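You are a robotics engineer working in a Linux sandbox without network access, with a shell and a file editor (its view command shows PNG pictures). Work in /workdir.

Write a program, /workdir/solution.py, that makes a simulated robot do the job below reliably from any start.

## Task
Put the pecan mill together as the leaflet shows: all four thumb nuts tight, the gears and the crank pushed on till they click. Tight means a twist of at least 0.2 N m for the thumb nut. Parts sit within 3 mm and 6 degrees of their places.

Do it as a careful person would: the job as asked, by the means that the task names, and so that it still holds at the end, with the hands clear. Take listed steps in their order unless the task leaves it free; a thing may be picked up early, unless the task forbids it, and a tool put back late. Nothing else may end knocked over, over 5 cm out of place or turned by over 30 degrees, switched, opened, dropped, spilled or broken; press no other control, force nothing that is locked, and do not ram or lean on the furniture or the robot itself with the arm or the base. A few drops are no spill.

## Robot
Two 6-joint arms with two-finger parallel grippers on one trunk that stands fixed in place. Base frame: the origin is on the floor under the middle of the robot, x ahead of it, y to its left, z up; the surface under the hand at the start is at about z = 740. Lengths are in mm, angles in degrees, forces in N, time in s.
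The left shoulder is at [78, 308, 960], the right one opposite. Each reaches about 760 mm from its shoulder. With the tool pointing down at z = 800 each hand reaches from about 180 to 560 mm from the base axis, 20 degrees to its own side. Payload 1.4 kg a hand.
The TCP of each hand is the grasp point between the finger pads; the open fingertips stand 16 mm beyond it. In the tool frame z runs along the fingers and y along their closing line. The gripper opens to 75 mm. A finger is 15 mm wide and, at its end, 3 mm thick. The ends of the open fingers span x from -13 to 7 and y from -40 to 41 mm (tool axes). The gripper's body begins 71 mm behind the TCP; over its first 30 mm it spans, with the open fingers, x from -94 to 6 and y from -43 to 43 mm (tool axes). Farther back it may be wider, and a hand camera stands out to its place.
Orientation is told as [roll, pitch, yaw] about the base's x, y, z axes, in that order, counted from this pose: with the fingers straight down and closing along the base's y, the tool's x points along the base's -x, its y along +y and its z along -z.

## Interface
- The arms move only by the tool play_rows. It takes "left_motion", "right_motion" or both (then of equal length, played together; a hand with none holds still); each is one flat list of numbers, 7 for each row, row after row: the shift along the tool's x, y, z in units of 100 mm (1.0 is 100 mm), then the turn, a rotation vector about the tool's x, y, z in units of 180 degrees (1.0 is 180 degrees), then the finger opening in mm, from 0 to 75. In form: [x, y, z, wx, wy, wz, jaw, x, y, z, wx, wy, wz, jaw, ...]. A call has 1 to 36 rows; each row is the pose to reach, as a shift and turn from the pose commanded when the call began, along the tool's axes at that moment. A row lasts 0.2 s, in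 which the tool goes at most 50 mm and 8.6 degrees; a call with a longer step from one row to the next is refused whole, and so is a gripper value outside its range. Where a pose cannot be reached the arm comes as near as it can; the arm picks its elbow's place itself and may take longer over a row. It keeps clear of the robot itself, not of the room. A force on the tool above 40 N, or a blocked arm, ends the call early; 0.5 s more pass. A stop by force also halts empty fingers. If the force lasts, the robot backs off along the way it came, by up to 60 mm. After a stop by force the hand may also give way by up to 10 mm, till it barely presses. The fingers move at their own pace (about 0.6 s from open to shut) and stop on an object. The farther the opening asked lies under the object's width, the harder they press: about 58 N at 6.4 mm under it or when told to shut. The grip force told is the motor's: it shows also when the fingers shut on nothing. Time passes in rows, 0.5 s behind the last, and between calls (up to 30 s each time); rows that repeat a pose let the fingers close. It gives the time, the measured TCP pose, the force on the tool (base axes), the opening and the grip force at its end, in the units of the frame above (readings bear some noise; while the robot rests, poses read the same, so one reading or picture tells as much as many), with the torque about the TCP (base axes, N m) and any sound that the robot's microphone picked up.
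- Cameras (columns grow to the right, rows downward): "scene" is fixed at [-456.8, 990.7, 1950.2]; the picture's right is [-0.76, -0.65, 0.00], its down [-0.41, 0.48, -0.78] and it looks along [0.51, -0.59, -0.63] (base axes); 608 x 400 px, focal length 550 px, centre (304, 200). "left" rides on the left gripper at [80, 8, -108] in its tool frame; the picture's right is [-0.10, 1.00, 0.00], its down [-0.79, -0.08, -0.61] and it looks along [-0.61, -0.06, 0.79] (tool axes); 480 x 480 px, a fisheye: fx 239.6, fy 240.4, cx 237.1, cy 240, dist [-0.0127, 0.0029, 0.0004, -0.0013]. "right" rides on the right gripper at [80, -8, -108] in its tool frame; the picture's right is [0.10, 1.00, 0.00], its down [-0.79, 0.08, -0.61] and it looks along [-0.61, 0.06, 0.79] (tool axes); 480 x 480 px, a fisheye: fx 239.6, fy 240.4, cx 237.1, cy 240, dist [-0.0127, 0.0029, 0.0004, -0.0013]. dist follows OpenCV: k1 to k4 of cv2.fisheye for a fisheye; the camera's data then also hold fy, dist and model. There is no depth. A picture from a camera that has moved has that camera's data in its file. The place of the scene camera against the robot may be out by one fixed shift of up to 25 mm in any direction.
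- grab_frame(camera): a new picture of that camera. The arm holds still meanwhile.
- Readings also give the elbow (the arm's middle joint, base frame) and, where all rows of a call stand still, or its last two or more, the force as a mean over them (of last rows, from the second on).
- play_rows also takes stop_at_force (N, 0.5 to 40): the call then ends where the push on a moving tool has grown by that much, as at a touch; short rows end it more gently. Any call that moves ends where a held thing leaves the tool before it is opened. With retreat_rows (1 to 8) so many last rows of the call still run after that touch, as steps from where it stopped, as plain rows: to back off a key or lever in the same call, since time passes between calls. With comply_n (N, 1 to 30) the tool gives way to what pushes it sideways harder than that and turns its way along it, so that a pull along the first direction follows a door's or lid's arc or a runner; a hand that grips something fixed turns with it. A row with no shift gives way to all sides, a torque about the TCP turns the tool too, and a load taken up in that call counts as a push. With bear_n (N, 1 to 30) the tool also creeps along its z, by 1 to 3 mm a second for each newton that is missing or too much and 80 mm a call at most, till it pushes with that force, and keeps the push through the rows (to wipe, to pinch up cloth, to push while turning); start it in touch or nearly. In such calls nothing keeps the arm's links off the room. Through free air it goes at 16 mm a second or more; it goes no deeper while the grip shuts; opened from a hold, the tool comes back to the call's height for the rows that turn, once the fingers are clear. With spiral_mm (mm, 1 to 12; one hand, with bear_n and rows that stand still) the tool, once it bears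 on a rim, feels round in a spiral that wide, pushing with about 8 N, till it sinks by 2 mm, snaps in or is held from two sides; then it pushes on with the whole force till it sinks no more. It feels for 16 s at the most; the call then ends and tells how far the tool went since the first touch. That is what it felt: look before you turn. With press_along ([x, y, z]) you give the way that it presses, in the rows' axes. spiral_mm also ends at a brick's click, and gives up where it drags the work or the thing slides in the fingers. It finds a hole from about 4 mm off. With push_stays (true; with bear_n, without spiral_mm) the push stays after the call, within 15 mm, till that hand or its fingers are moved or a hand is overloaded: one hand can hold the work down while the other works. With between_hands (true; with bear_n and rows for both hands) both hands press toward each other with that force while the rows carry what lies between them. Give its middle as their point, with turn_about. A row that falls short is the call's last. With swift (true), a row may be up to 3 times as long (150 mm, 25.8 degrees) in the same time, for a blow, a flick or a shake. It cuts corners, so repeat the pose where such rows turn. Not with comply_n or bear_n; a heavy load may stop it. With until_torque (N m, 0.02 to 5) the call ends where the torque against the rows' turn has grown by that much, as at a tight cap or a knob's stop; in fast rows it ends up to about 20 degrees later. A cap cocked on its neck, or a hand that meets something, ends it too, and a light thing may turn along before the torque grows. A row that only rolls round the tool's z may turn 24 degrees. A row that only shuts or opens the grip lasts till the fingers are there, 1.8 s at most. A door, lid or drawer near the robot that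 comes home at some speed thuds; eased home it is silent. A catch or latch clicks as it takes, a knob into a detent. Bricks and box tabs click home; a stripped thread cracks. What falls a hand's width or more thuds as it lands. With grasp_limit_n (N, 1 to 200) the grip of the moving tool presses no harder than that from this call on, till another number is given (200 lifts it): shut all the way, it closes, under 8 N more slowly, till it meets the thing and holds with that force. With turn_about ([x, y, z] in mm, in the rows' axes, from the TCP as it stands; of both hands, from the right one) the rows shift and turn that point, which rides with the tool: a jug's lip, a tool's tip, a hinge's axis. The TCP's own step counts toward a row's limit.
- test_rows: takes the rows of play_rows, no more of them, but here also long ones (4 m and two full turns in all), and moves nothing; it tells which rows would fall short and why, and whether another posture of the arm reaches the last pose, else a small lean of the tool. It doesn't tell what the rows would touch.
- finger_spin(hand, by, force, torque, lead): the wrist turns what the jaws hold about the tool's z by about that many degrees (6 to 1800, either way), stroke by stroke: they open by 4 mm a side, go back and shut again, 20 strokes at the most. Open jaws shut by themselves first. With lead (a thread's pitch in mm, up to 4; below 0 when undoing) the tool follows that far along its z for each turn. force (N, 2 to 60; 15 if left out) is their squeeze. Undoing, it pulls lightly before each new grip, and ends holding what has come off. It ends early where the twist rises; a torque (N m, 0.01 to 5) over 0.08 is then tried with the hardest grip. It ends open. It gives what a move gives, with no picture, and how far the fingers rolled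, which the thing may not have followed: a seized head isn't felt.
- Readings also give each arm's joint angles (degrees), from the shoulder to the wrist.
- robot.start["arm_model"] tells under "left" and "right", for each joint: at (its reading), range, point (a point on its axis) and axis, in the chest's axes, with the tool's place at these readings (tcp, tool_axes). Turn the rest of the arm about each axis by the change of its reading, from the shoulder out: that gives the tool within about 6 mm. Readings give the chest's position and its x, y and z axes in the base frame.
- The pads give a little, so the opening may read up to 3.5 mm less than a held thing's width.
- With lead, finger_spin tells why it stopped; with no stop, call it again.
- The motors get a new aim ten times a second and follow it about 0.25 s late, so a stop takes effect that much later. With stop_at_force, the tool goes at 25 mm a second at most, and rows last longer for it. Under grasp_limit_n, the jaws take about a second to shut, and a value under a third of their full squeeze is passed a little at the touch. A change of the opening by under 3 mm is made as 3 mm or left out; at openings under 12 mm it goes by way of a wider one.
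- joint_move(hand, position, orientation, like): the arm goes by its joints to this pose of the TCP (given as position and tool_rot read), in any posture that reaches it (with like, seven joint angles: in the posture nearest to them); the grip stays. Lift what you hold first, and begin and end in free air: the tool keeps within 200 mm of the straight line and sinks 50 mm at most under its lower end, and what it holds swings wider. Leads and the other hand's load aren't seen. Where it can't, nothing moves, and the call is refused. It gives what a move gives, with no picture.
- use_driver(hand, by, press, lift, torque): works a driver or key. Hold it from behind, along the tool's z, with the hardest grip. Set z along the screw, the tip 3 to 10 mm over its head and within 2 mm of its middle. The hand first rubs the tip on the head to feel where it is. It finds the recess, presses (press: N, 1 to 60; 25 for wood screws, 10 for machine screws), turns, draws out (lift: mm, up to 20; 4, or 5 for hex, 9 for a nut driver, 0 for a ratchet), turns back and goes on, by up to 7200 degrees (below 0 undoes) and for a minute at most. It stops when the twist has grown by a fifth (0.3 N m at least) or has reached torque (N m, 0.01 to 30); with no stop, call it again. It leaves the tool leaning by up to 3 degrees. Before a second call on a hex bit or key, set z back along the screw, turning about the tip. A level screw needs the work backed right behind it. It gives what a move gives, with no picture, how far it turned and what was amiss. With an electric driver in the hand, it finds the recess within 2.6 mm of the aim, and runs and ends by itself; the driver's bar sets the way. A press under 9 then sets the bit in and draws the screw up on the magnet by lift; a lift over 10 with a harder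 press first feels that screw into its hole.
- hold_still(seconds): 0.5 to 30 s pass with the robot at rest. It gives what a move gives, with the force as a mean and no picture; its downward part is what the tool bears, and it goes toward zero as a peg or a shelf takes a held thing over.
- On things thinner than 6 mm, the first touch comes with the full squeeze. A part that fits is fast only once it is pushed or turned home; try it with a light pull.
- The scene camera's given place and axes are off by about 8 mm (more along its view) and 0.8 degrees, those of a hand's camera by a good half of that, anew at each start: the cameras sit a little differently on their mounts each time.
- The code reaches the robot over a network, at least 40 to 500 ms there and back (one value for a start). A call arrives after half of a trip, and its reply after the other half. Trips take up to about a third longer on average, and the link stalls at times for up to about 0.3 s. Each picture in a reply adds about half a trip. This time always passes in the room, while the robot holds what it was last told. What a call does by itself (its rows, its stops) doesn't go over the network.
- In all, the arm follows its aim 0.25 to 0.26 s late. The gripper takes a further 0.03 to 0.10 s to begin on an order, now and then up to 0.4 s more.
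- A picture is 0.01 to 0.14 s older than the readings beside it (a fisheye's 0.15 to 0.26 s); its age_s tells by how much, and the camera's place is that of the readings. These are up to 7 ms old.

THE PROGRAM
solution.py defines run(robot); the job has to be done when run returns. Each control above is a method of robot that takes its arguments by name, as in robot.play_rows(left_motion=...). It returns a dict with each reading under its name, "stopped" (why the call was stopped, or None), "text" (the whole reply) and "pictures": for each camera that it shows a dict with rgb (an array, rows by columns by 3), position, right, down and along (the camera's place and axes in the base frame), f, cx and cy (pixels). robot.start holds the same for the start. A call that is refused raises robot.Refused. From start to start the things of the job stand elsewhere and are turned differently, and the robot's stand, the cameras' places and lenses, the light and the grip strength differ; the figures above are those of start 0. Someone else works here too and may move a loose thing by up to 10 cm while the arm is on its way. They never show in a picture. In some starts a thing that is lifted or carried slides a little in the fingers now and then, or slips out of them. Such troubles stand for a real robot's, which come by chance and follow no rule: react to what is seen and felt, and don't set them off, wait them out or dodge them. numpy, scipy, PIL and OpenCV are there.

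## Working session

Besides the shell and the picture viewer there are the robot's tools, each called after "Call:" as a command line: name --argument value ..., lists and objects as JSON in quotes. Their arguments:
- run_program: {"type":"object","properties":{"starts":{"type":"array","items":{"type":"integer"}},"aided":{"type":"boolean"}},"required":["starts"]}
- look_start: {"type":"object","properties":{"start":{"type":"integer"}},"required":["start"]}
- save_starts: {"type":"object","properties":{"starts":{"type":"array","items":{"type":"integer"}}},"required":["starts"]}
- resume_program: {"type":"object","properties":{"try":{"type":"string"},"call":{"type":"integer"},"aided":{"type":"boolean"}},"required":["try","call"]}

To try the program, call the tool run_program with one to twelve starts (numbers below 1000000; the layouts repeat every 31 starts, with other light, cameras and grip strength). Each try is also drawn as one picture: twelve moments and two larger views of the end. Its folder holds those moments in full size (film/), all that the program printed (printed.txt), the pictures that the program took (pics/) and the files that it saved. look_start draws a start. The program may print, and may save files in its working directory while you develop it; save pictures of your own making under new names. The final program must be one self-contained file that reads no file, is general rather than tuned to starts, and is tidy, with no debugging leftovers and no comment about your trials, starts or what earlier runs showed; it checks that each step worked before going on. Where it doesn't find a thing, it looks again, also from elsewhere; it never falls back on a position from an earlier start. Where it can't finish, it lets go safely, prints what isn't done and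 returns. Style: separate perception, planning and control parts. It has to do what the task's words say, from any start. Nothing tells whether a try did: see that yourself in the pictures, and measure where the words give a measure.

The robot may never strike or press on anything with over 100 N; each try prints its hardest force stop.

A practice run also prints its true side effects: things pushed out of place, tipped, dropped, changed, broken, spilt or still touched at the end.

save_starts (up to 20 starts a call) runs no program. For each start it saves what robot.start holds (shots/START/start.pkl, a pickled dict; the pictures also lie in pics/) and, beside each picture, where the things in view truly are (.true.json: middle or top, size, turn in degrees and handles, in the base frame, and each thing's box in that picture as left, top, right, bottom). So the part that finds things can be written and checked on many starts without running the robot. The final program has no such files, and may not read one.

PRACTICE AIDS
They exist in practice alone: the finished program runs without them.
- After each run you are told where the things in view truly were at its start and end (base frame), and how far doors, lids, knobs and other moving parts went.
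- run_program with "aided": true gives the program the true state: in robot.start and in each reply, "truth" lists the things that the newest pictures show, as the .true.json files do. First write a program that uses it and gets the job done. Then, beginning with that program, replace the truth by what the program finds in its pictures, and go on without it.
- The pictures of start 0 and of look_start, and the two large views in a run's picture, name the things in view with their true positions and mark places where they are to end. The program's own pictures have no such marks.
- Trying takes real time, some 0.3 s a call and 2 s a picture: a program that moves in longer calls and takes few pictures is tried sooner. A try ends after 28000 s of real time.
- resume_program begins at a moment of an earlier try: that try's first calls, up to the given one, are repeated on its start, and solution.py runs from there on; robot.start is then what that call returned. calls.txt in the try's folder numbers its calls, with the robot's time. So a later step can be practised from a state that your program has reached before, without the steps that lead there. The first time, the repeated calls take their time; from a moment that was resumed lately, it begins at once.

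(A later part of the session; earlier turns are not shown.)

```bash
cd /workdir; cat src/52_transfer*
```

```text
# ---------------------------------------------------------------- planning: taking parts to their seats

Pick = namedtuple("Pick", "cost arm grip part place jaw")  # place: the part's, turned as the grip wants it
Put = namedtuple("Put", "cost hold place taker")  # taker: the other hand's pick, or None if the part is laid down
NO_PUT = Put(np.inf, None, None, None)
PICK_SLACK, SEAT_SLACK = 14, 5  # by how much the fingers open beyond a part's width
BRACE_JAW = 18


def before(seat, mill):
    """The robot and the mill, as it is when a seat's turn comes."""
    earlier = LEAFLET[:LEAFLET.index(seat)] if seat in LEAFLET else []
    return [(ROBOT, np.eye(4)), (FRAME, mill)] + [(other.kind.shape, mill @ other.place) for other in earlier]


def grip_strains(arm, grips, places, ways, slack, obstacles, wanted=True, least=1.0):
    """For each grip on a part and each place of the part, the strain of the way that goes with them."""
    strains = np.full((len(grips), len(places)), np.inf)
    tools, widths, _ = map(np.array, zip(*grips))
    for width in set(widths):
        some = np.flatnonzero((widths == width) & wanted)
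        poses = (places @ tools[some, None]).reshape(-1, 4, 4)
        found = np.full(len(poses), np.inf)
        reached = np.flatnonzero(leeway(arm.joints(poses)) > 0) if len(some) else []
        if len(reached):
            found[reached] = strain(arm, ways(poses[reached]), min(OPEN, width + slack), obstacles, least)
        strains[some] = found.reshape(len(some), len(places))
    return strains


def bench_strains(arm, grips, places, obstacles, wanted=True, least=1.0, slack=PICK_SLACK):
    def ways(tools):
        return np.concatenate([backed(tools, (0, 15, 35, 55)), shifted(tools, [40 * Z])], axis=1)

    return grip_strains(arm, grips, places, ways, slack, obstacles, wanted, least)


def braces(arm, mill, other, poses):
    """The poses at which a hand can hold the seated hopper, their strains, and their room from the other arm at some poses."""
    places = mill @ HOPPER_SEAT.place @ HOPPER.turns
    strains = bench_strains(arm, HOPPER.grips, places, before(HOPPER_SEAT, mill))
    tools = (places @ np.array([grip.tool for grip in HOPPER.grips])[:, None])[np.isfinite(strains)]
    a, b = [np.concatenate([carried(at, hand_balls(BRACE_JAW)[-26::2]), arm_balls(one.side, one.joints(at))], axis=1)
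            for one, at in ((arm, tools), (other, poses))]
    room = cdist(a.reshape(-1, 4)[:, :3], b.reshape(-1, 4)[:, :3]) - a.reshape(-1, 4)[:, 3:] - b.reshape(-1, 4)[:, 3]
    return tools, strains[np.isfinite(strains)], room.reshape(a.shape[:2] + b.shape[:2]).min(axis=(1, 3))


def plan_braces(arm, mill, other, pose_, aim):
    """Poses, in the mill's axes, at which a hand can steady the mill; first those far from the other arm and its aim."""
    tools, strains, room = braces(arm, mill, other, np.array([pose_, aim]))
    return [inv(mill) @ tools[k] for k in np.argsort(strains - np.fmin(room, 120).sum(axis=1) / 50) if room[k, 0] > 15]


def seat_strains(arm, grips, seat, mill, obstacles, wanted=True, least=1.0):
    steps = np.vstack([np.outer((0, 0.15, 0.3, 0.65), seat.lead * seat.out), seat.hover]) @ mill[:3, :3].T

    def ways(tools):
        return np.concatenate([shifted(tools, steps), backed(tools, (20, 50))], axis=1)

    strains = grip_strains(arm, grips, mill @ seat.stops, ways, SEAT_SLACK, obstacles, wanted, least)
    if seat in PRESS_SEATS:
        tools = (mill @ seat.stops @ np.array([grip.tool for grip in grips])[:, None])[np.isfinite(strains)]
        room = braces(Arm(-arm.side, arm.mount), mill, arm, tools)[2].max(axis=0, initial=0)
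        strains[np.isfinite(strains)] += np.maximum(75 - room, 0) / 25
    return strains


def grip_costs(kind):
    return np.array([grip.cost for grip in kind.grips])


def seat_costs(arms, seat, mill, obstacles):
    """For each arm and each grip, what it takes to bring a part into its seat."""
    return np.array([seat_strains(arm, seat.kind.grips, seat, mill, obstacles, seat.serving).min(axis=1)
                     for arm in arms]) + grip_costs(seat.kind)


def picks(arms, part, obstacles, onward=None):
    """The ways to pick a part up, the best first, given what each arm's grips cost from there on."""
    kind, found = part.kind, []
    places = part.place @ kind.turns
    tools = places @ np.array([grip.tool for grip in kind.grips])[:, None]
    shunned = sum(4 * (np.add(*gap(tool, tools)) < 22) for tool in part.missed)
    for arm, costs in zip(arms, [grip_costs(kind)] * len(arms) if onward is None else onward):
        strains = bench_strains(arm, kind.grips, places, obstacles, np.isfinite(costs)) + costs[:, None] + shunned
        found += [Pick(row.min(), arm, grip, part, places[row.argmin()], min(OPEN, grip.width + PICK_SLACK))
                  for grip, row in zip(kind.grips, strains) if row.min() < np.inf]
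    return sorted(found, key=lambda pick: pick.cost)


def skewed_picks(arms, part, obstacles):
    """Picks for a part that no hand can meet squarely: the fingers come askew and turn it as they shut."""
    kind, found = part.kind, []
    around = obstacles + [(kind.shape, part.place)]
    for angle in range(12, kind.skew_limit + 1, 12):
        skews = np.array([shift(z=8) @ spin(axis, angle) @ shift(z=-8) for axis in circle(1, 0, 12)[:-1, [0, 2, 1]]])
        for grip in kind.grips:
            places = (part.place @ kind.turns[:, None] @ grip.tool @ skews @ inv(grip.tool)).reshape(-1, 4, 4)
            for arm in arms:
                row = bench_strains(arm, [grip], places, around, slack=PICK_SLACK + 0.6 * angle)[0] + grip.cost + angle / 8
                if row.min() < np.inf:
                    found.append(Pick(row.min(), arm, grip, part, places[row.argmin()], min(OPEN, grip.width + PICK_SLACK + 0.6 * angle)))
        if len(found) > 3:
            break
    return sorted(found, key=lambda pick: pick.cost)


def any_picks(arms, part, obstacles):
    return some_of(picks(arms, part, obstacles) or skewed_picks(arms, part, obstacles))


def some_of(holds, count=24):
    """The best holds and an even choice of the others."""
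    return holds[:count // 3] + holds[count // 3::len(holds) // (count - count // 3) + 1]


def resting_places(kind, room, near):
    """Free places for a part to lie in, spot by spot, from a point outward."""
    rests = [rest for rest in kind.rests if apply(rest.place, kind.shape.corners)[:, 2].min() < 10]
    turned = np.array([spin(Z, yaw) @ rest.place for rest in rests for yaw in np.arange(0, max(rest.period, 1), 20)])
    outlines = carried(turned, kind.balls[::3])[..., :2]
    spots, rooms = CELLS[::3, ::3].reshape(-1, 2), room[::3, ::3].ravel()
    order = np.argsort(np.linalg.norm(spots - near, axis=1) - 2 * np.minimum(rooms, kind.shape.radius + 35))
    spots = spots[order[rooms[order] > 20]]
    while len(spots):
        spot, free = spots[0], room[cell_of(outlines + spots[0])].min(axis=1) > 16
        spots = spots[np.linalg.norm(spots - spot, axis=1) > 45 * free.any()]
        if free.any():
            yield shift(*spot, TABLE) @ turned[free]


def plan_rest(arms, kind, holds, onward, room, near, obstacles, least=1.0):
    """The best of some holds and a place to lay the part down in, from where there are many ways to take it on."""
    best = NO_PUT
    for count, places in enumerate(resting_places(kind, room, near)):
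        alike = (places[:, None] @ kind.turns).reshape(-1, 4, 4)
        there = np.full((len(holds), len(alike)), np.inf)
        for arm in arms:
            own = [k for k, hold in enumerate(holds) if hold.arm is arm]
            if own:
                there[own] = bench_strains(arm, [holds[k].grip for k in own], alike, obstacles, least=least)
        there += np.array([hold.cost for hold in holds])[:, None]
        reached = np.isfinite(there).any(axis=0).reshape(len(places), -1).any(axis=1).repeat(len(kind.turns))
        if reached.any():
            on = np.vstack([bench_strains(arm, kind.grips, alike[reached], obstacles, np.isfinite(costs)) + costs[:, None]
                            for arm, costs in zip(arms, onward)]).reshape(len(arms) * len(kind.grips), -1, len(kind.turns))
            costs = there[:, reached] - 0.5 * np.logaddexp.reduce(-2 * on, axis=(0, 2)).repeat(len(kind.turns))
            k, place = np.unravel_index(costs.argmin(), costs.shape)
            if costs[k, place] < best.cost:
                best = Put(costs[k, place], holds[k], alike[reached][place], None)
        if best.cost < 3 + count or count > 24:
            break
    return best


def offering_poses(arm):
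    """Poses of a hand that holds a part out to the other one, above the mill."""
    tools = np.array([pose((x, y * arm.side, 1070), turn(Z, -yaw * arm.side) @ turn(Y, pitch) @ turn(Z, roll))
                      for x in (360, 440) for y in (-40, 40) for yaw in (0, 30, 60, 90)
                      for pitch in (70, 95, 120, 145) for roll in range(0, 360, 20)])
    return tools[leeway(arm.joints(tools)) > 8]


def finger_sweep(tool, width, jaw):
    """A hand's balls as it holds a part at a pose, and as it comes or goes with its fingers open."""
    return np.array([carried(tool, hand_balls(width)), *carried(backed(tool[None], (0, 25, 55))[0], hand_balls(jaw))])


def plan_meeting(arms, kind, hold, onward, obstacles):
    """A place in the air where the other hand can take a held part with a grip that takes it on."""
    giver, taker = arms if hold.arm is arms[0] else arms[::-1]
    costs = onward[arms.index(taker)]
    ways = [(costs[k], kind.grips[k], turn_) for k in some_of([k for k in np.argsort(costs) if costs[k] < np.inf])
            for turn_ in kind.turns[::len(kind.turns) // 12 or 1]]
    giving = np.vstack(finger_sweep(hold.grip.tool, hold.grip.width, min(OPEN, hold.grip.width + 8)))
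    offers, options = offering_poses(giver), []
    for cost, grip, turn_ in ways:
        jaw = min(OPEN, grip.width + PICK_SLACK)
        room = clearance(finger_sweep(turn_ @ grip.tool, grip.width, jaw), [(Balls(giving), np.eye(4))], floor=-np.inf).min()
        if room > 5:
            places = offers @ inv(hold.grip.tool) @ turn_
            free = leeway(taker.joints(backed(places @ grip.tool, (0, 55)))).min(axis=1)
            options += [(cost + 12 / room + 20 / free[k], offers[k], grip, places[k], jaw) for k in np.argsort(-free)[:4] if free[k] > 6]
    for cost, offer, grip, place, jaw in sorted(options, key=lambda option: option[0])[:40]:
        body = arm_body(giver.side, giver.joints(offer), offer, hand_balls(OPEN)[-26:], 10)
        strains = (strain(giver, backed(offer[None], (0, 50)), OPEN, obstacles, 10)
                   + strain(taker, backed((place @ grip.tool)[None], (0, 25, 55)), jaw, obstacles + [body], 10))
        if strains[0] < np.inf:
            place_ = offer @ inv(hold.grip.tool)
            return Put(hold.cost + cost + strains[0], hold, place_, Pick(cost, taker, grip, Part(kind, place_), place, jaw))
    return NO_PUT


def relay_costs(arms, part, onward, obstacles):
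    """For each arm and some of a part's grips, what it takes to hand the part over to a grip that takes it on."""
    kind, costs = part.kind, np.full(np.shape(onward), np.inf)
    for side, arm in enumerate(arms):
        for k in some_of(list(np.argsort(grip_costs(kind))), 15):
            costs[side, k] = plan_meeting(arms, kind, Pick(0, arm, kind.grips[k], part, None, 0), onward, obstacles).cost
    return costs


def plan_regrasp(arms, bench, holds, onward, obstacles, least=1.0):
    """How to come from one of some holds to a grip that takes a part on: by way of the bench, or from hand to hand."""
    part = holds[0].part
    kind, near = part.kind, (part.place[:2, 3] + (380, 0)) / 2
    room = bench.room([part], kind is not BOX and BOX_SEAT not in bench.seated and footprint((LANE, bench.mill)))
    for relayed in (False, True):
        costs = relay_costs(arms, part, onward, obstacles) if relayed else onward
        best = NO_PUT if kind in ROLLERS else plan_rest(arms, kind, holds, costs, room, near, obstacles, least)
        for hold in some_of(holds, 9):
            if best.cost > 9 + 9 * relayed:
                best = min(best, plan_meeting(arms, kind, hold, costs, obstacles), key=lambda put: put.cost)
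        if best.hold:
            return best
    return plan_rest(arms, kind, holds, np.minimum(onward, 20 + grip_costs(kind)), room, near, obstacles, least)


def plan_fetch(arms, bench, seat):
    """The pick that starts a part on its way to a seat, straight if that can be; None if there is none."""
    parts = [part for part in bench.loose if part.kind is seat.kind]
    onward = seat_costs(arms, seat, bench.mill, bench.obstacles(*parts))
    for clutter in (bench.clutter, []) if onward.min() < np.inf else ():
        straight = [pick for part in parts for pick in picks(arms, part, bench.obstacles(part) + clutter, onward)[:1]]
        if straight:
            return min(straight, key=lambda pick: pick.cost)
        for part in parts:
            holds = any_picks(arms, part, bench.obstacles(part) + clutter)
            put = plan_regrasp(arms, bench, holds, onward, bench.obstacles(part) + clutter) if holds else NO_PUT
            if put.hold:
                return put.hold
    return None


def find_blocker(arms, bench, seat):
    """A loose part without which the next one could be picked up and seated."""
    parts = [part for part in bench.loose if part.kind is seat.kind]
    spots = [part.place for part in parts] + [bench.mill @ shift(*seat.out * seat.lead) @ seat.place]
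    for other in sorted(bench.loose, key=lambda other: min(gap(other.place, spot)[0] for spot in spots))[:len(parts) + 5]:
        if (seat_costs(arms, seat, bench.mill, bench.obstacles(other, *parts)).min() < np.inf
                and any(any_picks(arms, part, bench.obstacles(other, part)) for part in parts if part is not other)):
            return other
    return None


Rake = namedtuple("Rake", "cost arm tool step")
RAKE_HOVER = 10


def summit(shape, place):
    """A spot on the top of a lying thing: near its middle, and rather toward the middle of the bench."""
    offsets = np.mgrid[-60:61:2, -60:61:2, 0:1].reshape(3, -1).T
    spots = np.r_[apply(place, shape.centre)[:2], apply(place, shape.corners)[:, 2].max()] + offsets
    ratings = np.linalg.norm(offsets, axis=1) + 0.8 * np.linalg.norm(spots[:, :2] - (420, 0), axis=1)
    return spots[np.argmin(ratings + 99 * (shape.depth(apply(inv(place), spots - 4 * Z)) > 0))]


def plan_rake(arms, bench, part):
    """A stroke of a shut hand that, pressing on a part's top, draws it to where it can be picked up; or None."""
    shape, obstacles = part.kind.shape, bench.obstacles(part)
    tools = np.array([pose(summit(shape, part.place), turn(Z, yaw)) @ shift(7, 0, 2) @ spin(Y, 90 + slope) @ spin(Z, roll) @ shift(z=-15.5)
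                      for yaw in range(0, 360, 15) for slope in (22, 28, 36, 45, 55) for roll in range(0, 360, 90)])
    room, rakes = bench.room([part]), []
    for step in (length * turn(Z, angle) @ X for angle in range(0, 360, 30) for length in (45, 75)):
        lane = room[footprint((shape, part.place), (shape, shift(*step) @ part.place))].min()
        ways = shifted(tools, [0 * Z, step / 2, step, step + 30 * Z])
        ways = np.concatenate([backed(shift(z=RAKE_HOVER) @ tools, (55, 0)), ways], axis=1)
        for arm in arms:
            costs = strain(arm, ways, 0, obstacles) + tools[:, :3, 2] @ (2 * unit(step) - 3 * Z) + 12 / (lane + 4)
            rakes.append(Rake(costs.min(), arm, tools[costs.argmin()], step))
    rakes = [rake for rake in sorted(rakes, key=lambda rake: rake.cost) if rake.cost < np.inf]
    for plan in (picks, any_picks):
        for rake in rakes[:12]:
            if plan(arms, Part(part.kind, shift(*0.7 * rake.step) @ part.place), obstacles):
                return rake
    return next(iter(rakes), None)


def best_stop(hold, seat, bench):
    """The place in its seat, in the mill's axes, that a part is brought to the most easily as it is held; or None."""
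    if not seat.serves(hold.meant) or gap(hold.meant.tool, hold.grip.tool)[1] > 15 and seat in PRESS_SEATS:
        return None
    strains = seat_strains(hold.arm, [hold.grip], seat, bench.mill, bench.obstacles(), least=-1.0)[0]
    hanging = 1 - seat.stops[:, 2, 1] if seat.kind is CRANK else 0
    return seat.stops[np.argmin(strains + hanging)] if strains.min() < np.inf else None


Sweep = namedtuple("Sweep", "rating arm tools entry")  # the hand comes down from above one of the poses
SWEEP_STEP, SWEEP_JAW, SWEEP_HOVER = 7.5, 34, 30


def plan_sweep(arms, seat, mill, obstacles):
    """The hand and its poses, in the mill's axes, for the best clockwise stroke on a nut that has come down."""
    best = Sweep(-np.inf, None, None, 0)
    turns = np.array([spin(Z, -angle) for angle in np.arange(0, 450, SWEEP_STEP)])
    for grip in [g for g in pinches((0, 0, 11), Y, 26, ((0, 0, 8.5),)) if g.tool[2, 2] < -0.7]:
        tools = seat.place @ turns @ grip.tool
        for arm in arms:
            strains, entries = [strain(arm, shifted(mill @ tools, np.outer(heights, Z)), SWEEP_JAW, obstacles, least)
                                for heights, least in (((0, 8), 2.0), ((18, SWEEP_HOVER), 0.0))]
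            smooth, run = abs(np.diff(arm.joints(mill @ tools), axis=0, prepend=0)).max(axis=1) < 4 * SWEEP_STEP, 0
            for k in range(len(tools)):
                run = (run * smooth[k] + 1) * np.isfinite(strains[k])
                length = min(run, 12)
                first = k + 1 - (run + length) // 2
                chosen = slice(first, first + length)
                if length > 3 and entries[chosen].min() < np.inf:
                    rating = np.log(length - 2) - 0.9 * np.arccos(-grip.tool[2, 2]) - 0.1 * strains[chosen].mean()
                    if rating > best.rating:
                        best = Sweep(rating, arm, tools[chosen], entries[chosen].argmin())
    return best
```

```bash
cd /workdir; cat src/60_control* src/62_shop*
```

```text
# ---------------------------------------------------------------- control: one arm

STIFFNESS = np.array([80.0, 80.0, 80.0, 10.0, 10.0, 10.0])  # N m a radian
FRICTION = np.array([0.22, 0.7, 0.42, 0.45, 0.45, 0.45])  # degrees by which each joint trails its aim


class Trouble(Exception):
    """A step has not worked out."""


class Stopped(Trouble):
    """The robot has ended a move early."""


class NoWay(Trouble):
    """A hand cannot get to a pose."""


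class OutOfReach(Trouble):
    """The hands cannot work at a seat as the mill stands."""


class MillAstray(Trouble):
    """The mill does not show where it should."""


class PartAstray(Trouble):
    def __init__(self, part):
        super().__init__(f"the {part.kind.name} is not where it was")
        self.part = part


class Link:
    """The robot, with its newest readings and the sounds that it has heard."""

    def __init__(self, robot):
        self.robot, self.reply, self.heard = robot, robot.start, ""

    def play(self, **arguments):
        self.reply = self.robot.play_rows(**arguments)
        self.heard += "".join(line for line in self.reply["text"].splitlines() if "heard" in line)
        count_call(self.reply)  #D
        return self.reply["stopped"] or ("out of reach" in self.reply["text"] and "out of reach")

    @property
    def clicked(self):
        return "snap" in self.heard or "click" in self.heard

    def settle(self, hand):
        """Makes the pose that a hand is told to keep the one that it has."""
        with suppress(self.robot.Refused):
            self.reply = self.robot.joint_move(hand=hand, position=list(self.reply[f"{hand}_position"]),
                                               orientation=list(self.reply[f"{hand}_tool_rot"]))

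    def picture(self, camera):
        count_call(None)  #D
        return self.robot.grab_frame(camera=camera)["pictures"][camera]


class Hand:
    """One arm and its gripper. Poses are true ones; `aim` is what the soft joints were last told."""

    def __init__(self, link, name):
        self.link, self.name, self.side, self.jaw, self.hold = link, name, SIDES[name], OPEN, None
        self.aim, self.goal, self.trim, self.bumps = self.joints, self.joints, np.zeros(6), []
        self.arm = Arm(self.side, inv(self.read_pose) @ camera_pose(link.reply["pictures"][name]))

    def read(self, what):
        return np.array(self.link.reply[f"{self.name}_{what}"], float)

    @property
    def read_pose(self):
        rotation = Rotation.from_euler("xyz", self.read("tool_rot"), degrees=True).as_matrix()
        return pose(self.read("position"), rotation * (-1, 1, -1))

    @property
    def joints(self):
        told = np.delete(self.read("joint angles"), 2)
        return told + np.clip(np.nan_to_num(solve(self.side, self.read_pose) - told), -0.05, 0.05)

    @property
    def tool(self):
        return self.arm.tool(self.joints)

    @property
    def width(self):
        return float(self.read("grip_width"))

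    def twist(self, axis):
        """The torque that the hand bears about the z axis of a pose."""
        lever = (self.tool - axis)[:3, 3] / 1000
        return (self.read("wrist_torque") + np.cross(lever, self.read("force"))) @ axis[:3, 2]

    def rows(self, aims, jaws):
        here = inv(chain(self.side, self.aim)[1])
        steps = pose_step(here @ chain(self.side, np.array(aims))[1])
        return np.c_[steps / (100, 100, 100, 180, 180, 180), jaws].ravel().tolist()

    def fine_steps(self, aims, last, millimetres=48.0, degrees=8.4):
        """For each aim the steps through joint space, each short enough for a row, that lead to it."""
        steps = []
        for aim in aims:
            for count in range(1, 200):
                way = last + np.linspace(0, 1, count + 1)[:, None] * (aim - last)
                tools = chain(self.side, way)[1]
                far, wide = gap(tools[:-1], tools[1:])
                if far.max() < millimetres and wide.max() < degrees:
                    break
            steps.append(way[1:])
            last = aim
        return steps

    def play(self, aims, jaw=None):
        """Runs through joint aims, with one opening for all or for each."""
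        steps = self.fine_steps(np.clip(aims, LIMITS[:, 0], LIMITS[:, 1]), self.aim)
        jaws = np.broadcast_to(np.clip(self.jaw if jaw is None else jaw, 0, OPEN), len(steps))
        aims, jaws = np.vstack(steps), np.repeat(jaws, [len(s) for s in steps])
        for k in range(0, len(aims), 36):
            rows = slice(k, k + 36)
            stop = self.link.play(**{f"{self.name}_motion": self.rows(aims[rows], jaws[rows])})
            self.aim, self.jaw = aims[rows][-1], float(jaws[rows][-1])
            if stop:
                log("  STOP", self.name, "at", self.joints, "rows", aims[rows][0], aims[rows][-1], [l for l in self.link.reply["text"].splitlines() if "reach" in l or "stop" in l][:2])  #D
                if not self.link.reply["stopped"]:
                    self.link.settle(self.name)
                self.aim = self.goal = self.joints
                raise Stopped(f"the {self.name} arm stopped: {stop}")

    def straining(self, joints, force, torque=(0, 0, 0)):
        """The aim at which the arm bears its load at a joint position, and exerts a force and a torque."""
        if np.isnan(joints).any():
            raise Trouble(f"the {self.name} arm is too short")
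        weight, centre = self.hold.load if self.hold else (0.0, np.zeros(3))
        lever = chain(self.side, joints)[1][:3, :3] @ centre / 1000
        wrench = np.r_[force + weight * Z, torque + np.cross(lever, weight * Z)]
        return joints + self.trim + np.degrees(jacobian(self.side, joints).T @ wrench / STIFFNESS)

    def follow(self, way, force=(0, 0, 0), jaw=None):
        """Runs through joint positions, aiming beyond each by the joints' friction."""
        aims, at, lead = [], self.joints, np.zeros(6)
        for joints in way:
            moving = abs(joints - at) > 0.08
            at, lead = np.where(moving, joints, at), np.where(moving, np.sign(joints - at) * FRICTION, lead)
            aims.append(self.straining(joints, force) + lead)
        self.goal = np.array(way[-1])
        self.play(aims, jaw)

    def travel(self, waypoints, jaw=None, pace=35.0):
        """Goes through joint waypoints, so many mm a row, slowing down at each."""
        self.trim, way = np.zeros(6), [self.goal]
        for steps in self.fine_steps(waypoints, self.goal, pace, pace / 5.4):
            way += list(steps[:-1])
            way += [way[-1] + (steps[-1] - way[-1]) * share for share in (0.55, 0.8, 0.93, 1.0)]
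        self.follow(way[1:], jaw=jaw)

    def retrace(self, waypoints):
        """Takes note of where the arm has been stopped on a way, and goes back a little along it."""
        steps = np.vstack([joint_line(a, b) for a, b in zip(waypoints, waypoints[1:])])
        self.bumps.append(self.joints)
        self.travel([steps[max(np.linalg.norm(steps - self.joints, axis=1).argmin() - 8, 0)]], pace=14)

    def glide(self, *tools, pace=4.0, **options):
        """Moves the tool straight through poses, so many mm a row."""
        way = []
        for start, end in zip([self.arm.tool(self.goal), *tools], tools):
            far, wide = gap(start, end)
            way += [blend(start, end, s) for s in np.linspace(0, 1, int(max(far, 2 * wide) / pace) + 2)[1:]]
        self.follow(self.arm.joints(np.array(way + way[-1:])), **options)

    def arrive(self, tool, way_in, within=0.8):
        """Comes to a pose along a short way, again and again, trimming the aim by what it misses."""
        across = np.eye(3) - 0.75 * np.outer(unit(way_in), unit(way_in))
        for _ in range(4):
            self.glide(shift(*-way_in) @ tool, tool, pace=3)
            if np.linalg.norm(across @ (self.tool - tool)[:3, 3]) < within:
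                break
            self.trim = np.clip(self.trim + 0.8 * (self.goal - self.joints), -1, 1)

    def lean(self, tool, force, torque=(0, 0, 0)):
        """Builds up a push at a pose."""
        goal = self.arm.joints(tool)
        last, aim, self.goal = self.aim, self.straining(goal, force, torque), goal
        self.play([last + (aim - last) * min(1, k / 4) for k in range(1, 7)])

    def relax(self):
        """Stops pushing, where the hand is."""
        self.trim = np.zeros(6)
        self.lean(self.tool, np.zeros(3))

    def grip(self, jaw):
        self.play([self.aim] * 2, jaw)

    def withdraw(self, distance=50.0):
        """Draws back along the fingers, as far as the arm allows."""
        tools = backed(self.arm.tool(self.goal)[None], np.linspace(0, distance, 11))[0]
        free = (leeway(self.arm.joints(tools)) > 0) & (clearance(carried(tools, hand_balls(OPEN)), [(ROBOT, np.eye(4))], floor=0) > -3)
        with suppress(Stopped):
            self.glide(tools[max(np.cumprod(free).sum() - 1, 0)], pace=6)

    def look(self):
        return View(self.link.picture(self.name), self.arm, self.width)


class Hold:
    """A part in a hand: the grip as it was meant, as it was taken, and as the newest picture shows it."""

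    def __init__(self, arm, part, grip, miss):
        self.arm, self.part, self.kind, self.meant = arm, part, part.kind, grip
        self.taken = grip.tool @ step_pose(miss * (1, 0, 1, 0, 1, 0))  # shutting fingers centre a part and square it
        self.grip, self.cost, self.matches, self.lost = grip._replace(tool=self.taken), 0.0, [], False
        self.doubt = 2.0 if part.kind in (WHITE, BLUE) else 1.0  # bearings show only their narrow sides

    @property
    def load(self):
        return self.kind.weight, apply(inv(self.grip.tool), self.kind.shape.centre)
# ---------------------------------------------------------------- control: getting about and looking round

UNKNOWN = [(ROBOT, np.eye(4)), (Shape([box((-500, 1500), (-900, 900), (700, OVERHEAD - 30))]), np.eye(4))]
SLIM = 4.0  # the opening at which the fingers hide the least
GAZE = (250, 300, 360)  # distances to look from


class Shop:
    """Both hands, and what they know of the bench."""

    def __init__(self, robot):
        self.link = Link(robot)
        self.hands = [Hand(self.link, name) for name in SIDES]
        self.arms = [hand.arm for hand in self.hands]
        self.calibration, self.bench, self.chance = Calibration(self.arms), None, np.random.default_rng(0)

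    def hand(self, arm):
        return self.hands[self.arms.index(arm)]

    def other(self, hand):
        return self.hands[hand is self.hands[0]]

    def lacking(self):
        return self.bench.lacking(*[hand.hold for hand in self.hands if hand.hold])

    @staticmethod
    def balls(hand, jaw=0.0):
        """Balls round a hand and what it holds, in tool axes."""
        held = [carried(inv(hand.hold.grip.tool), hand.hold.kind.balls)] if hand.hold else []
        return np.vstack([hand_balls(round(max(jaw, hand.width))), *held])

    def body(self, hand):
        return arm_body(hand.side, hand.joints, hand.tool, self.balls(hand))

    def go(self, hand, goal, jaw=None):
        """Takes a hand round all that is known to a pose or to joint angles. If it meets something, it backs off."""
        start, goal = hand.goal, hand.arm.joints(goal) if goal.ndim == 2 else goal
        obstacles = (self.bench.obstacles() if self.bench else UNKNOWN) + [self.body(self.other(hand))]
        for clutter in (self.bench.clutter if self.bench else [], []) if leeway(goal) > -1 else ():
            way, lack = route(hand.arm, start, goal, self.balls(hand, jaw or 0), obstacles + clutter, hand.bumps, self.chance)
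            if lack > 15: log("  route lacks", round(lack), way is not None and len(way), bool(clutter))  #D
            if way is not None:
                try:
                    return hand.travel(way, jaw, max(35 - lack, 14))
                except Stopped as stop:
                    if "left the tool" not in str(stop):
                        hand.retrace([start, *way])
                    raise
        raise NoWay(f"the {hand.name} hand finds no way")

    def park(self, hand):
        if abs(hand.goal - PARK).max() > 5:
            self.go(hand, PARK)

    def call(self, arm):
        """The hand of an arm, with the other one out of its way."""
        hand = self.hand(arm)
        self.park(self.other(hand))
        return hand

    def vantages(self, hand, spot, distances, screens):
        """Joint positions, well clear of all that is known, at which a hand sees a spot past some screens."""
        choices = lookouts(hand.arm, spot, distances, TABLE + 120)
        tools, obstacles = hand.arm.tool(choices), self.bench.obstacles() + self.bench.clutter
        obstacles += [self.body(other) for other in self.hands if other.hold]
        clear = np.isfinite(strain(hand.arm, tools[:, None], OPEN, obstacles, 4.0))
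        clear &= clearance(carried(tools, hand_balls(OPEN)), obstacles) > 25
        for shape, place in screens:
            target = apply(inv(place), [spot])
            if shape.depth(target)[0] > 5 and shape.radius > 50:
                clear[clear] = [not shape.hides(target, eye, 4.0)[0] for eye in (inv(place) @ tools[clear] @ hand.arm.mount)[:, :3, 3]]
        return choices[clear]

    def gaze(self, hand, spot, count):
        """Up to so many pictures of a spot, one after the other, from unlike sides."""
        if self.bench:
            choices = self.vantages(hand, spot, GAZE, self.bench.things() if spot[2] < TABLE + 140 else [])
        else:
            choices = lookouts(hand.arm, spot, GAZE)
        for joints in spread_out(choices, SURVEY, min(count, len(choices))):
            try:
                self.go(self.call(hand.arm), joints, SLIM)
            except (Stopped, NoWay):
                continue
            yield hand.look()

    def gaze_near(self, spot, count):
        """Pictures of a spot by the free hand that is nearer to it, and by the other if these are too few."""
        hands = sorted((hand for hand in self.hands if not hand.hold), key=lambda hand: -hand.side * spot[1])
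        return islice((view for hand in hands for view in self.gaze(hand, spot, count)), count)

    def overview(self):
        views = []
        for hand in self.hands:
            if not hand.hold:
                for joints in SURVEY:
                    self.go(self.call(hand.arm), joints, SLIM)
                    views.append(hand.look())
        return views

    def fit_mounts(self, start):
        """Finds how the cameras sit on the hands."""
        views = []
        for hand in self.hands:
            own = [View(start["pictures"][hand.name], hand.arm, hand.width)]
            hand.travel([PARK], OPEN)
            own.append(hand.look())
            hand.arm.mount = inv(max((fit_mount(view) for view in own), key=lambda fit: fit.score).place)
            views += own
        return views

    def locate_mill(self, views):
        """Finds the frame from closer pictures of where some pictures show red. These are added to them."""
        for count in (4, 7):
            spot = spot_mill(views)[0]
            close = [view for hand in self.hands if not hand.hold for view in self.gaze(hand, spot + 90 * Z, count)]
            views += close
            mill = find_mill(close, spot, self.calibration) if close else None
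            if mill:
                return mill
        raise Trouble("the mill's frame is not to be found")

    def survey(self):
        """Finds the frame, the parts and the free room on the bench."""
        views = self.fit_mounts(self.link.robot.start) + self.overview()
        mill = self.locate_mill(views)
        finds, doubtful = take_stock(views, KIT, Bench(mill.place), self.calibration)
        places = settle(finds, self.calibration)
        self.bench = Bench(mill.place)
        for find, place in zip(finds, places):
            self.bench.add(find.kind, place)
        log("stock", self.bench.mill[:2, 3], round(yaw_of(self.bench.mill)), "lacking", [k.name for k in self.lacking()], [a.errors for a in self.arms])  #D
        self.chart(views)
        if self.lacking():
            self.search(doubtful, views)
            self.chart(views)

    def chart(self, views):
        self.bench.chart(bare_share(views, self.bench.things() + [(CHEST, np.eye(4))]) > 0.5)

    def search(self, spots, views=None):
        """Looks for the lacking parts: at some spots, and then wherever the pictures show the least."""
        views, around = ([], spots[0] if spots else None) if views is None else (views, None)
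        for attempt in range(4):
            if attempt == 2 and around is not None or not (spots or views):
                views, around = views + self.overview(), None
            if attempt or around is None:
                spots = spots[:2] + list(least_seen(views, self.bench, 2, around))
            for spot in spots:
                views += self.gaze_near(np.r_[spot[:2], TABLE + 10], 3)
            finds, spots = take_stock(views, self.lacking(), self.bench, self.calibration, around)
            for find in finds:
                self.bench.add(find.kind, find.place)
            log("search", attempt, len(views), [(f.kind.name, f.place[:3, 3].round(), round(f.score, 2)) for f in finds], "doubtful", np.round(spots))  #D
            if not self.lacking():
                return

    def look_at_mill(self, hand, view, sideways=3.0, yaw=1.0):
        """The mill's place as a hand sees it from where it is, which is what counts for that hand's next moves."""
        held = [(hand.hold.kind.shape, hand.tool @ inv(hand.hold.grip.tool))] if hand.hold else []
        mill, match = sight_mill(view, self.bench, self.calibration, held, sideways, yaw)
        log("  mill", hand.name, round(match, 2), pose_step(inv(self.bench.mill) @ mill))  #D
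        if match < 0.4:
            raise MillAstray("the mill is not where it was")
        far, wide = gap(upright(mill), self.bench.mill)
        if far > 6 or wide > 2.5:
            self.bench.mill = upright(mill)
        return mill
```

```bash
cd /workdir; cat src/64_handling* src/70_job*
```

```text
# ---------------------------------------------------------------- control: picking up, laying down, handing over

EMPTY = 0.6  # fingers that shut farther hold nothing
SURE = 0.78  # the match at which a part counts as seen where it is expected


def has_hold(hand, width):
    return max(EMPTY, width - 5.5) < hand.width < width + 3.5


def check_hold(hand, view):
    """Measures how a part sits in the fingers. True if it has slid in them; trouble if there is no telling how."""
    hold = hand.hold
    if hand.width < EMPTY:
        raise Trouble(f"the {hold.kind.name} is no longer in the {hand.name} hand")
    tool, match, slid = sight_held(view, hold.kind, hold.taken, hold.doubt, [0.75, *hold.matches][-1])
    log("  held", round(match, 2), "SLID" * slid, pose_step(inv(hold.taken) @ tool), "w", hand.width)  #D
    if slid or match < 0.5: note(view, f"held {match:.2f}", (hold.kind.shape, inv(tool @ hand.arm.mount), [view.hand]))  #D
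    hold.matches.append(match)
    unlike = match < max(0.24, 0.55 * max(hold.matches)) * 0.75 ** hold.part.put_back
    hold.lost = unlike or slid and hold.kind.small and hold.part.put_back < 3 or not has_hold(hand, hold.grip.width)
    if hold.lost:
        raise Trouble(f"the {hold.kind.name} sits askew in the {hand.name} hand")
    hold.grip = hold.grip._replace(tool=tool)
    if slid:
        hold.taken, hold.doubt = tool, 2.0
    return slid


def close_in(shop, pick, doubt, sure, screens=()):
    """Brings the open fingers round a part, looking twice on the way. Gives the pose at which they are to shut."""
    hand, part, planned = shop.hand(pick.arm), pick.part, pick.part.place
    relative = inv(planned) @ pick.place @ pick.grip.tool
    approach, things = -55 * (planned @ relative)[:3, 2], shop.bench.things(part) + list(screens)
    shop.go(hand, shift(*approach) @ planned @ relative, pick.jaw)
    for share, pace in ((0.25, 8), (0, 3)):
        view = hand.look()
        seen, match = sight_part(view, part.kind, part.place, things, doubt + shop.calibration.doubt(view, part.place))
        log("  see", part.kind.name, round(match, 2), pose_step(inv(part.place) @ seen))  #D
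        if match < (sure if share else 0.8 * sure):
            raise PartAstray(part)
        part.place = grounded(part.kind, seen)
        if part in shop.bench.loose and gap(planned, seen)[0] > 12:
            raise Trouble(f"the {part.kind.name} lies a little elsewhere")
        hand.glide(shift(*share * approach) @ seen @ relative, pace=pace)
    return seen @ relative


def seize(hand, pick, tool):
    """Shuts the fingers on a part if they have come round it. Gives by how much they miss their pose."""
    if gap(hand.tool, tool)[0] > 2.5:
        hand.arrive(tool, 8 * tool[:3, 2], 1.5)
    miss = pose_step(inv(tool) @ hand.tool)
    if np.all(abs(miss[:3]) < (5, 7, 6)):
        hand.grip(0)
    log("  shut", miss, "w", hand.width)  #D
    if not has_hold(hand, pick.grip.width):
        pick.part.missed.append(tool)
        hand.grip(pick.jaw)
        hand.withdraw(55)
        raise Trouble(f"the fingers have missed the {pick.part.kind.name}")
    return miss


def take(shop, pick):
    """Picks a part up from the bench."""
    log("take", pick.part.kind.name, pick.part.place[:3, 3].round(), pick.arm.side, "cost", round(pick.cost, 1), "jaw", pick.jaw, "z", (pick.place @ pick.grip.tool)[:3, 2])  #D
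    hand = shop.call(pick.arm)
    tool = close_in(shop, pick, pick.part.doubt, SURE)
    hand.hold = Hold(hand.arm, pick.part, pick.grip, seize(hand, pick, tool))
    shop.bench.loose.remove(pick.part)
    hand.glide(shift(z=40) @ hand.arm.tool(hand.goal), pace=6)
    check_hold(hand, hand.look())
    return hand


def let_go(hand, slack=SEAT_SLACK + 2):
    """Opens the fingers where they are, without a jerk."""
    width, hand.hold = max(hand.hold.grip.width, hand.width), None
    hand.relax()
    hand.grip(min(OPEN, width + slack))


def lay_down(shop, hand, place):
    log("lay", hand.hold.kind.name, place[:3, 3].round())  #D
    hold = hand.hold
    shop.go(hand, shift(z=40) @ place @ hold.grip.tool)
    if check_hold(hand, hand.look()):
        raise Trouble(f"the {hold.kind.name} has slid in the fingers")
    hand.glide(shift(z=4) @ place @ hold.grip.tool)
    hand.glide(shift(z=-1) @ place @ hold.grip.tool, pace=1.5, force=-1.2 * Z)
    log("  down", pose_step(inv(place) @ hand.tool @ inv(hold.grip.tool)))  #D
    let_go(hand, PICK_SLACK)
    hold.part.place = place
    shop.bench.loose.append(hold.part)
    hand.withdraw(55)


def hand_over(shop, giver, put):
    log("hand over", giver.hold.kind.name, "to grip", put.taker.grip.width)  #D
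    shop.go(giver, put.place @ giver.hold.grip.tool)
    if check_hold(giver, giver.look()):
        raise Trouble(f"the {giver.hold.kind.name} has slid in the fingers")
    taker, offered = shop.other(giver), Part(giver.hold.kind, giver.tool @ inv(giver.hold.grip.tool))
    pick = put.taker._replace(part=offered, place=offered.place @ inv(put.place) @ put.taker.place)
    tool = close_in(shop, pick, spread(3, 3, 3, 2, 2, 2), 0.55, [(hand_shape(round(giver.width)), giver.tool)])
    taker.hold = Hold(taker.arm, giver.hold.part, pick.grip, seize(taker, pick, tool))
    taker.relax()
    let_go(giver, 8)
    giver.withdraw()
    shop.park(giver)
    check_hold(taker, taker.look())


def holder(shop):
    return next((hand for hand in shop.hands if hand.hold), None)


def set_aside(shop, hand, mill, kept_free):
    """Lays a held part down where it is out of the way."""
    put = plan_aside(shop.arms, shop.bench, [hand.hold], mill, kept_free, -1.0)
    if not put.hold:
        raise Trouble(f"there is no room for the {hand.hold.kind.name}")
    lay_down(shop, hand, put.place)


def put_back(shop, hand):
    """Lays a part down by touch, however it sits in the fingers: where it was if that can be. Then it is looked for."""
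    hold, bench = hand.hold, shop.bench
    log("put back", hold.kind.name)  #D
    hold.grip, hold.lost = hold.meant, True
    homes = hold.part.place @ hold.kind.turns
    strains = bench_strains(hand.arm, [hold.grip], homes, bench.obstacles(), least=-3.0)[0]
    home = homes[strains.argmin()]
    if strains.min() == np.inf or not has_hold(hand, hold.grip.width):
        put = plan_aside(shop.arms, bench, [hold], bench.mill, footprint((LANE, bench.mill)), -3.0)
        if not put.hold and strains.min() == np.inf:
            raise Trouble(f"there is no room for the {hold.kind.name}")
        home = put.place if put.hold else home
    shop.go(hand, shift(z=45) @ home @ hold.grip.tool)
    for height in range(36, -10, -9):
        hand.glide(tool := shift(z=height) @ home @ hold.grip.tool, pace=3)
        if (hand.tool - tool)[2, 3] > 8:
            break
    let_go(hand, PICK_SLACK + 6)
    hand.withdraw(55)
    shop.search([home[:3, 3]])
    for part in bench.loose:
        if part.kind is hold.kind:
            part.put_back = hold.part.put_back + 1


def move_aside(shop, part, mill, kept_free):
    """Moves a loose part out of the way, if a hand can. The mill is to stand at a place."""
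    for clutter in (shop.bench.clutter, []):
        holds = any_picks(shop.arms, part, shop.bench.obstacles(part) + clutter)
        put = plan_aside(shop.arms, shop.bench, holds, mill, kept_free) if holds else NO_PUT
        if put.hold:
            set_aside(shop, take(shop, put.hold), mill, kept_free)
            return True
    return False


def regrasp(shop, hand, seat):
    bench = shop.bench
    onward = seat_costs(shop.arms, seat, bench.mill, bench.obstacles())
    for clutter in (bench.clutter, []):
        put = plan_regrasp(shop.arms, bench, [hand.hold], onward, bench.obstacles() + clutter, -1.0)
        if put.hold:
            return hand_over(shop, hand, put) if put.taker else lay_down(shop, hand, put.place)
    raise Trouble(f"the {seat.kind.name} cannot be taken anew")


def rake_in(shop, part):
    """Draws a part that no hand can take over the bench, with shut fingers on its top. False if that cannot be either."""
    rake = plan_rake(shop.arms, shop.bench, part)
    if rake:
        log("rake", part.kind.name, part.place[:3, 3].round(), rake.arm.side, round(rake.cost, 1), rake.step, "z", rake.tool[:3, 2])  #D
        hand, grip = shop.call(rake.arm), Grip(inv(part.place) @ shift(z=RAKE_HOVER) @ rake.tool, 0, 0)
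        above = close_in(shop, Pick(0, rake.arm, grip, part, part.place, 0), part.doubt, SURE)
        hand.arrive(above, -6 * Z, 2)
        tool = shift(z=-RAKE_HOVER) @ above
        hand.glide(tool, pace=2)
        hand.lean(tool, -2.2 * Z)
        hand.glide(shift(*rake.step) @ tool, pace=2, force=-2.2 * Z + unit(rake.step))
        log("  raked", (hand.tool - tool)[:3, 3])  #D
        hand.glide(shift(*rake.step + 30 * Z) @ tool)
        hand.withdraw(30)
        shop.bench.loose.remove(part)
        shop.search([part.place[:3, 3] + 0.7 * rake.step])
    return bool(rake)


def make_way(shop, seat):
    """Does something about a part that no hand can bring to its seat."""
    bench = shop.bench
    parts = [part for part in bench.loose if part.kind is seat.kind]
    if seat_costs(shop.arms, seat, bench.mill, bench.obstacles(*bench.loose))[:, seat.kind.handy | (seat.kind is CRANK)].min() == np.inf:
        raise OutOfReach(f"no hand reaches the {seat.kind.name}'s place")
    blocker = find_blocker(shop.arms, bench, seat)
    near = [(Shape([barrel(110, (0, 1))]), upright(part.place)) for part in parts]
    kept_free = np.any([footprint(thing) for thing in near + [(LANE, bench.mill)]], axis=0)
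    part = parts[shop.chance.integers(len(parts))]
    if blocker and move_aside(shop, blocker, bench.mill, kept_free):
        return
    if any_picks(shop.arms, part, bench.obstacles(part)):
        raise OutOfReach(f"no hand can bring the {seat.kind.name} to its place")
    if not rake_in(shop, part):
        raise PartAstray(part)


def fetch(shop, seat):
    """Gets a part into a hand with a grip that can seat it. Gives the hand, and the part's place in the mill's axes."""
    bench, regrasps = shop.bench, 0
    for _ in range(12):
        hand = holder(shop)
        if hand and hand.hold.kind is not seat.kind:
            set_aside(shop, hand, bench.mill, footprint((LANE, bench.mill)))
        elif hand:
            stop = best_stop(hand.hold, seat, bench)
            if stop is not None:
                return hand, stop
            if (regrasps := regrasps + 1) > 3:
                break
            regrasp(shop, hand, seat)
        elif not any(part.kind is seat.kind for part in bench.loose):
            shop.search([])
            if not any(part.kind is seat.kind for part in bench.loose):
                raise Trouble(f"the {seat.kind.name} is not to be found")
        elif pick := plan_fetch(shop.arms, bench, seat):
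            take(shop, pick)
        else:
            make_way(shop, seat)
    raise OutOfReach(f"no good grip on the {seat.kind.name} is to be had")
# ---------------------------------------------------------------- the job

def recover(shop, trouble, count):
    """Brings the hands and what is known of the bench in order again after a step has gone wrong so many times."""
    spots, bench = [], shop.bench
    if isinstance(trouble, PartAstray):
        bench.loose = [part for part in bench.loose if part is not trouble.part]
        spots.append(trouble.part.place[:3, 3])
    for hand in shop.hands:
        if hand.hold and hand.width < EMPTY:
            spots.append(hand.tool[:3, 3])
            hand.hold = None
        if not hand.hold and abs(hand.goal - PARK).max() > 5:
            if hand.jaw == 0:
                hand.grip(hand.width + 12)
            hand.withdraw(30)
    if isinstance(trouble, MillAstray) or count % 4 == 0:
        bench.mill = shop.locate_mill(list(shop.gaze_near(bench.mill[:3, 3] + 90 * Z, 3))).place
    hand = holder(shop)
    if hand and (hand.hold.lost or not has_hold(hand, hand.hold.grip.width) or count % 3 == 0):
        put_back(shop, hand)
    elif spots and shop.lacking():
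        shop.search(spots)
    if isinstance(trouble, OutOfReach):
        bench.shunned.append(bench.mill)
        stand_mill(shop)


def attempt(shop, step, *arguments):
    """Does a step, and tries again when it goes wrong."""
    trouble = None
    for hand in shop.hands:
        hand.bumps.clear()
    for count in range(10):
        try:
            if trouble and shop.bench:
                recover(shop, trouble, count)
            return step(shop, *arguments)
        except Trouble as new:
            trouble = new
            print(f"Trying again: {trouble}.")
            log("TROUBLE", trouble, trace=True)  #D
    raise trouble


def steps():
    """The job's steps in the leaflet's order, each with what it is called."""
    yield "finding the parts", Shop.survey
    yield "standing the frame within reach", stand_mill
    for seat in LEAFLET:
        yield f"putting the {seat.kind.name} in", put_in, BOX_START if seat is BOX_SEAT else seat
        if seat is BOX_SEAT:
            yield "sliding the catch box home", slide_box_home
        if seat in NUT_SEATS:
            yield "tightening the thumb nut", screw_down, seat


def clear_away(shop):
    """Lays down what is still held, and takes the hands out of the way."""
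    if holder(shop):
        put_back(shop, holder(shop))
    for hand in shop.hands:
        shop.park(hand)


def run(robot):
    shop, left = Shop(robot), list(steps())
    shop, left = dev_begin(robot, shop, left)  #D
    try:
        while left:
            dev_step(shop, left)  #D
            if dev_attempt(shop, left): continue  #D
            attempt(shop, *left[0][1:])
            left.pop(0)
    except Trouble as trouble:
        print(f"Giving up: {trouble}. Not done: {'; '.join(step[0] for step in left)}.")
    try:
        attempt(shop, clear_away)
    except Trouble as trouble:
        print(f"The hands are not clear: {trouble}.")
    if not left:
        print("The mill is put together.")
    dev_end(shop)  #D
```

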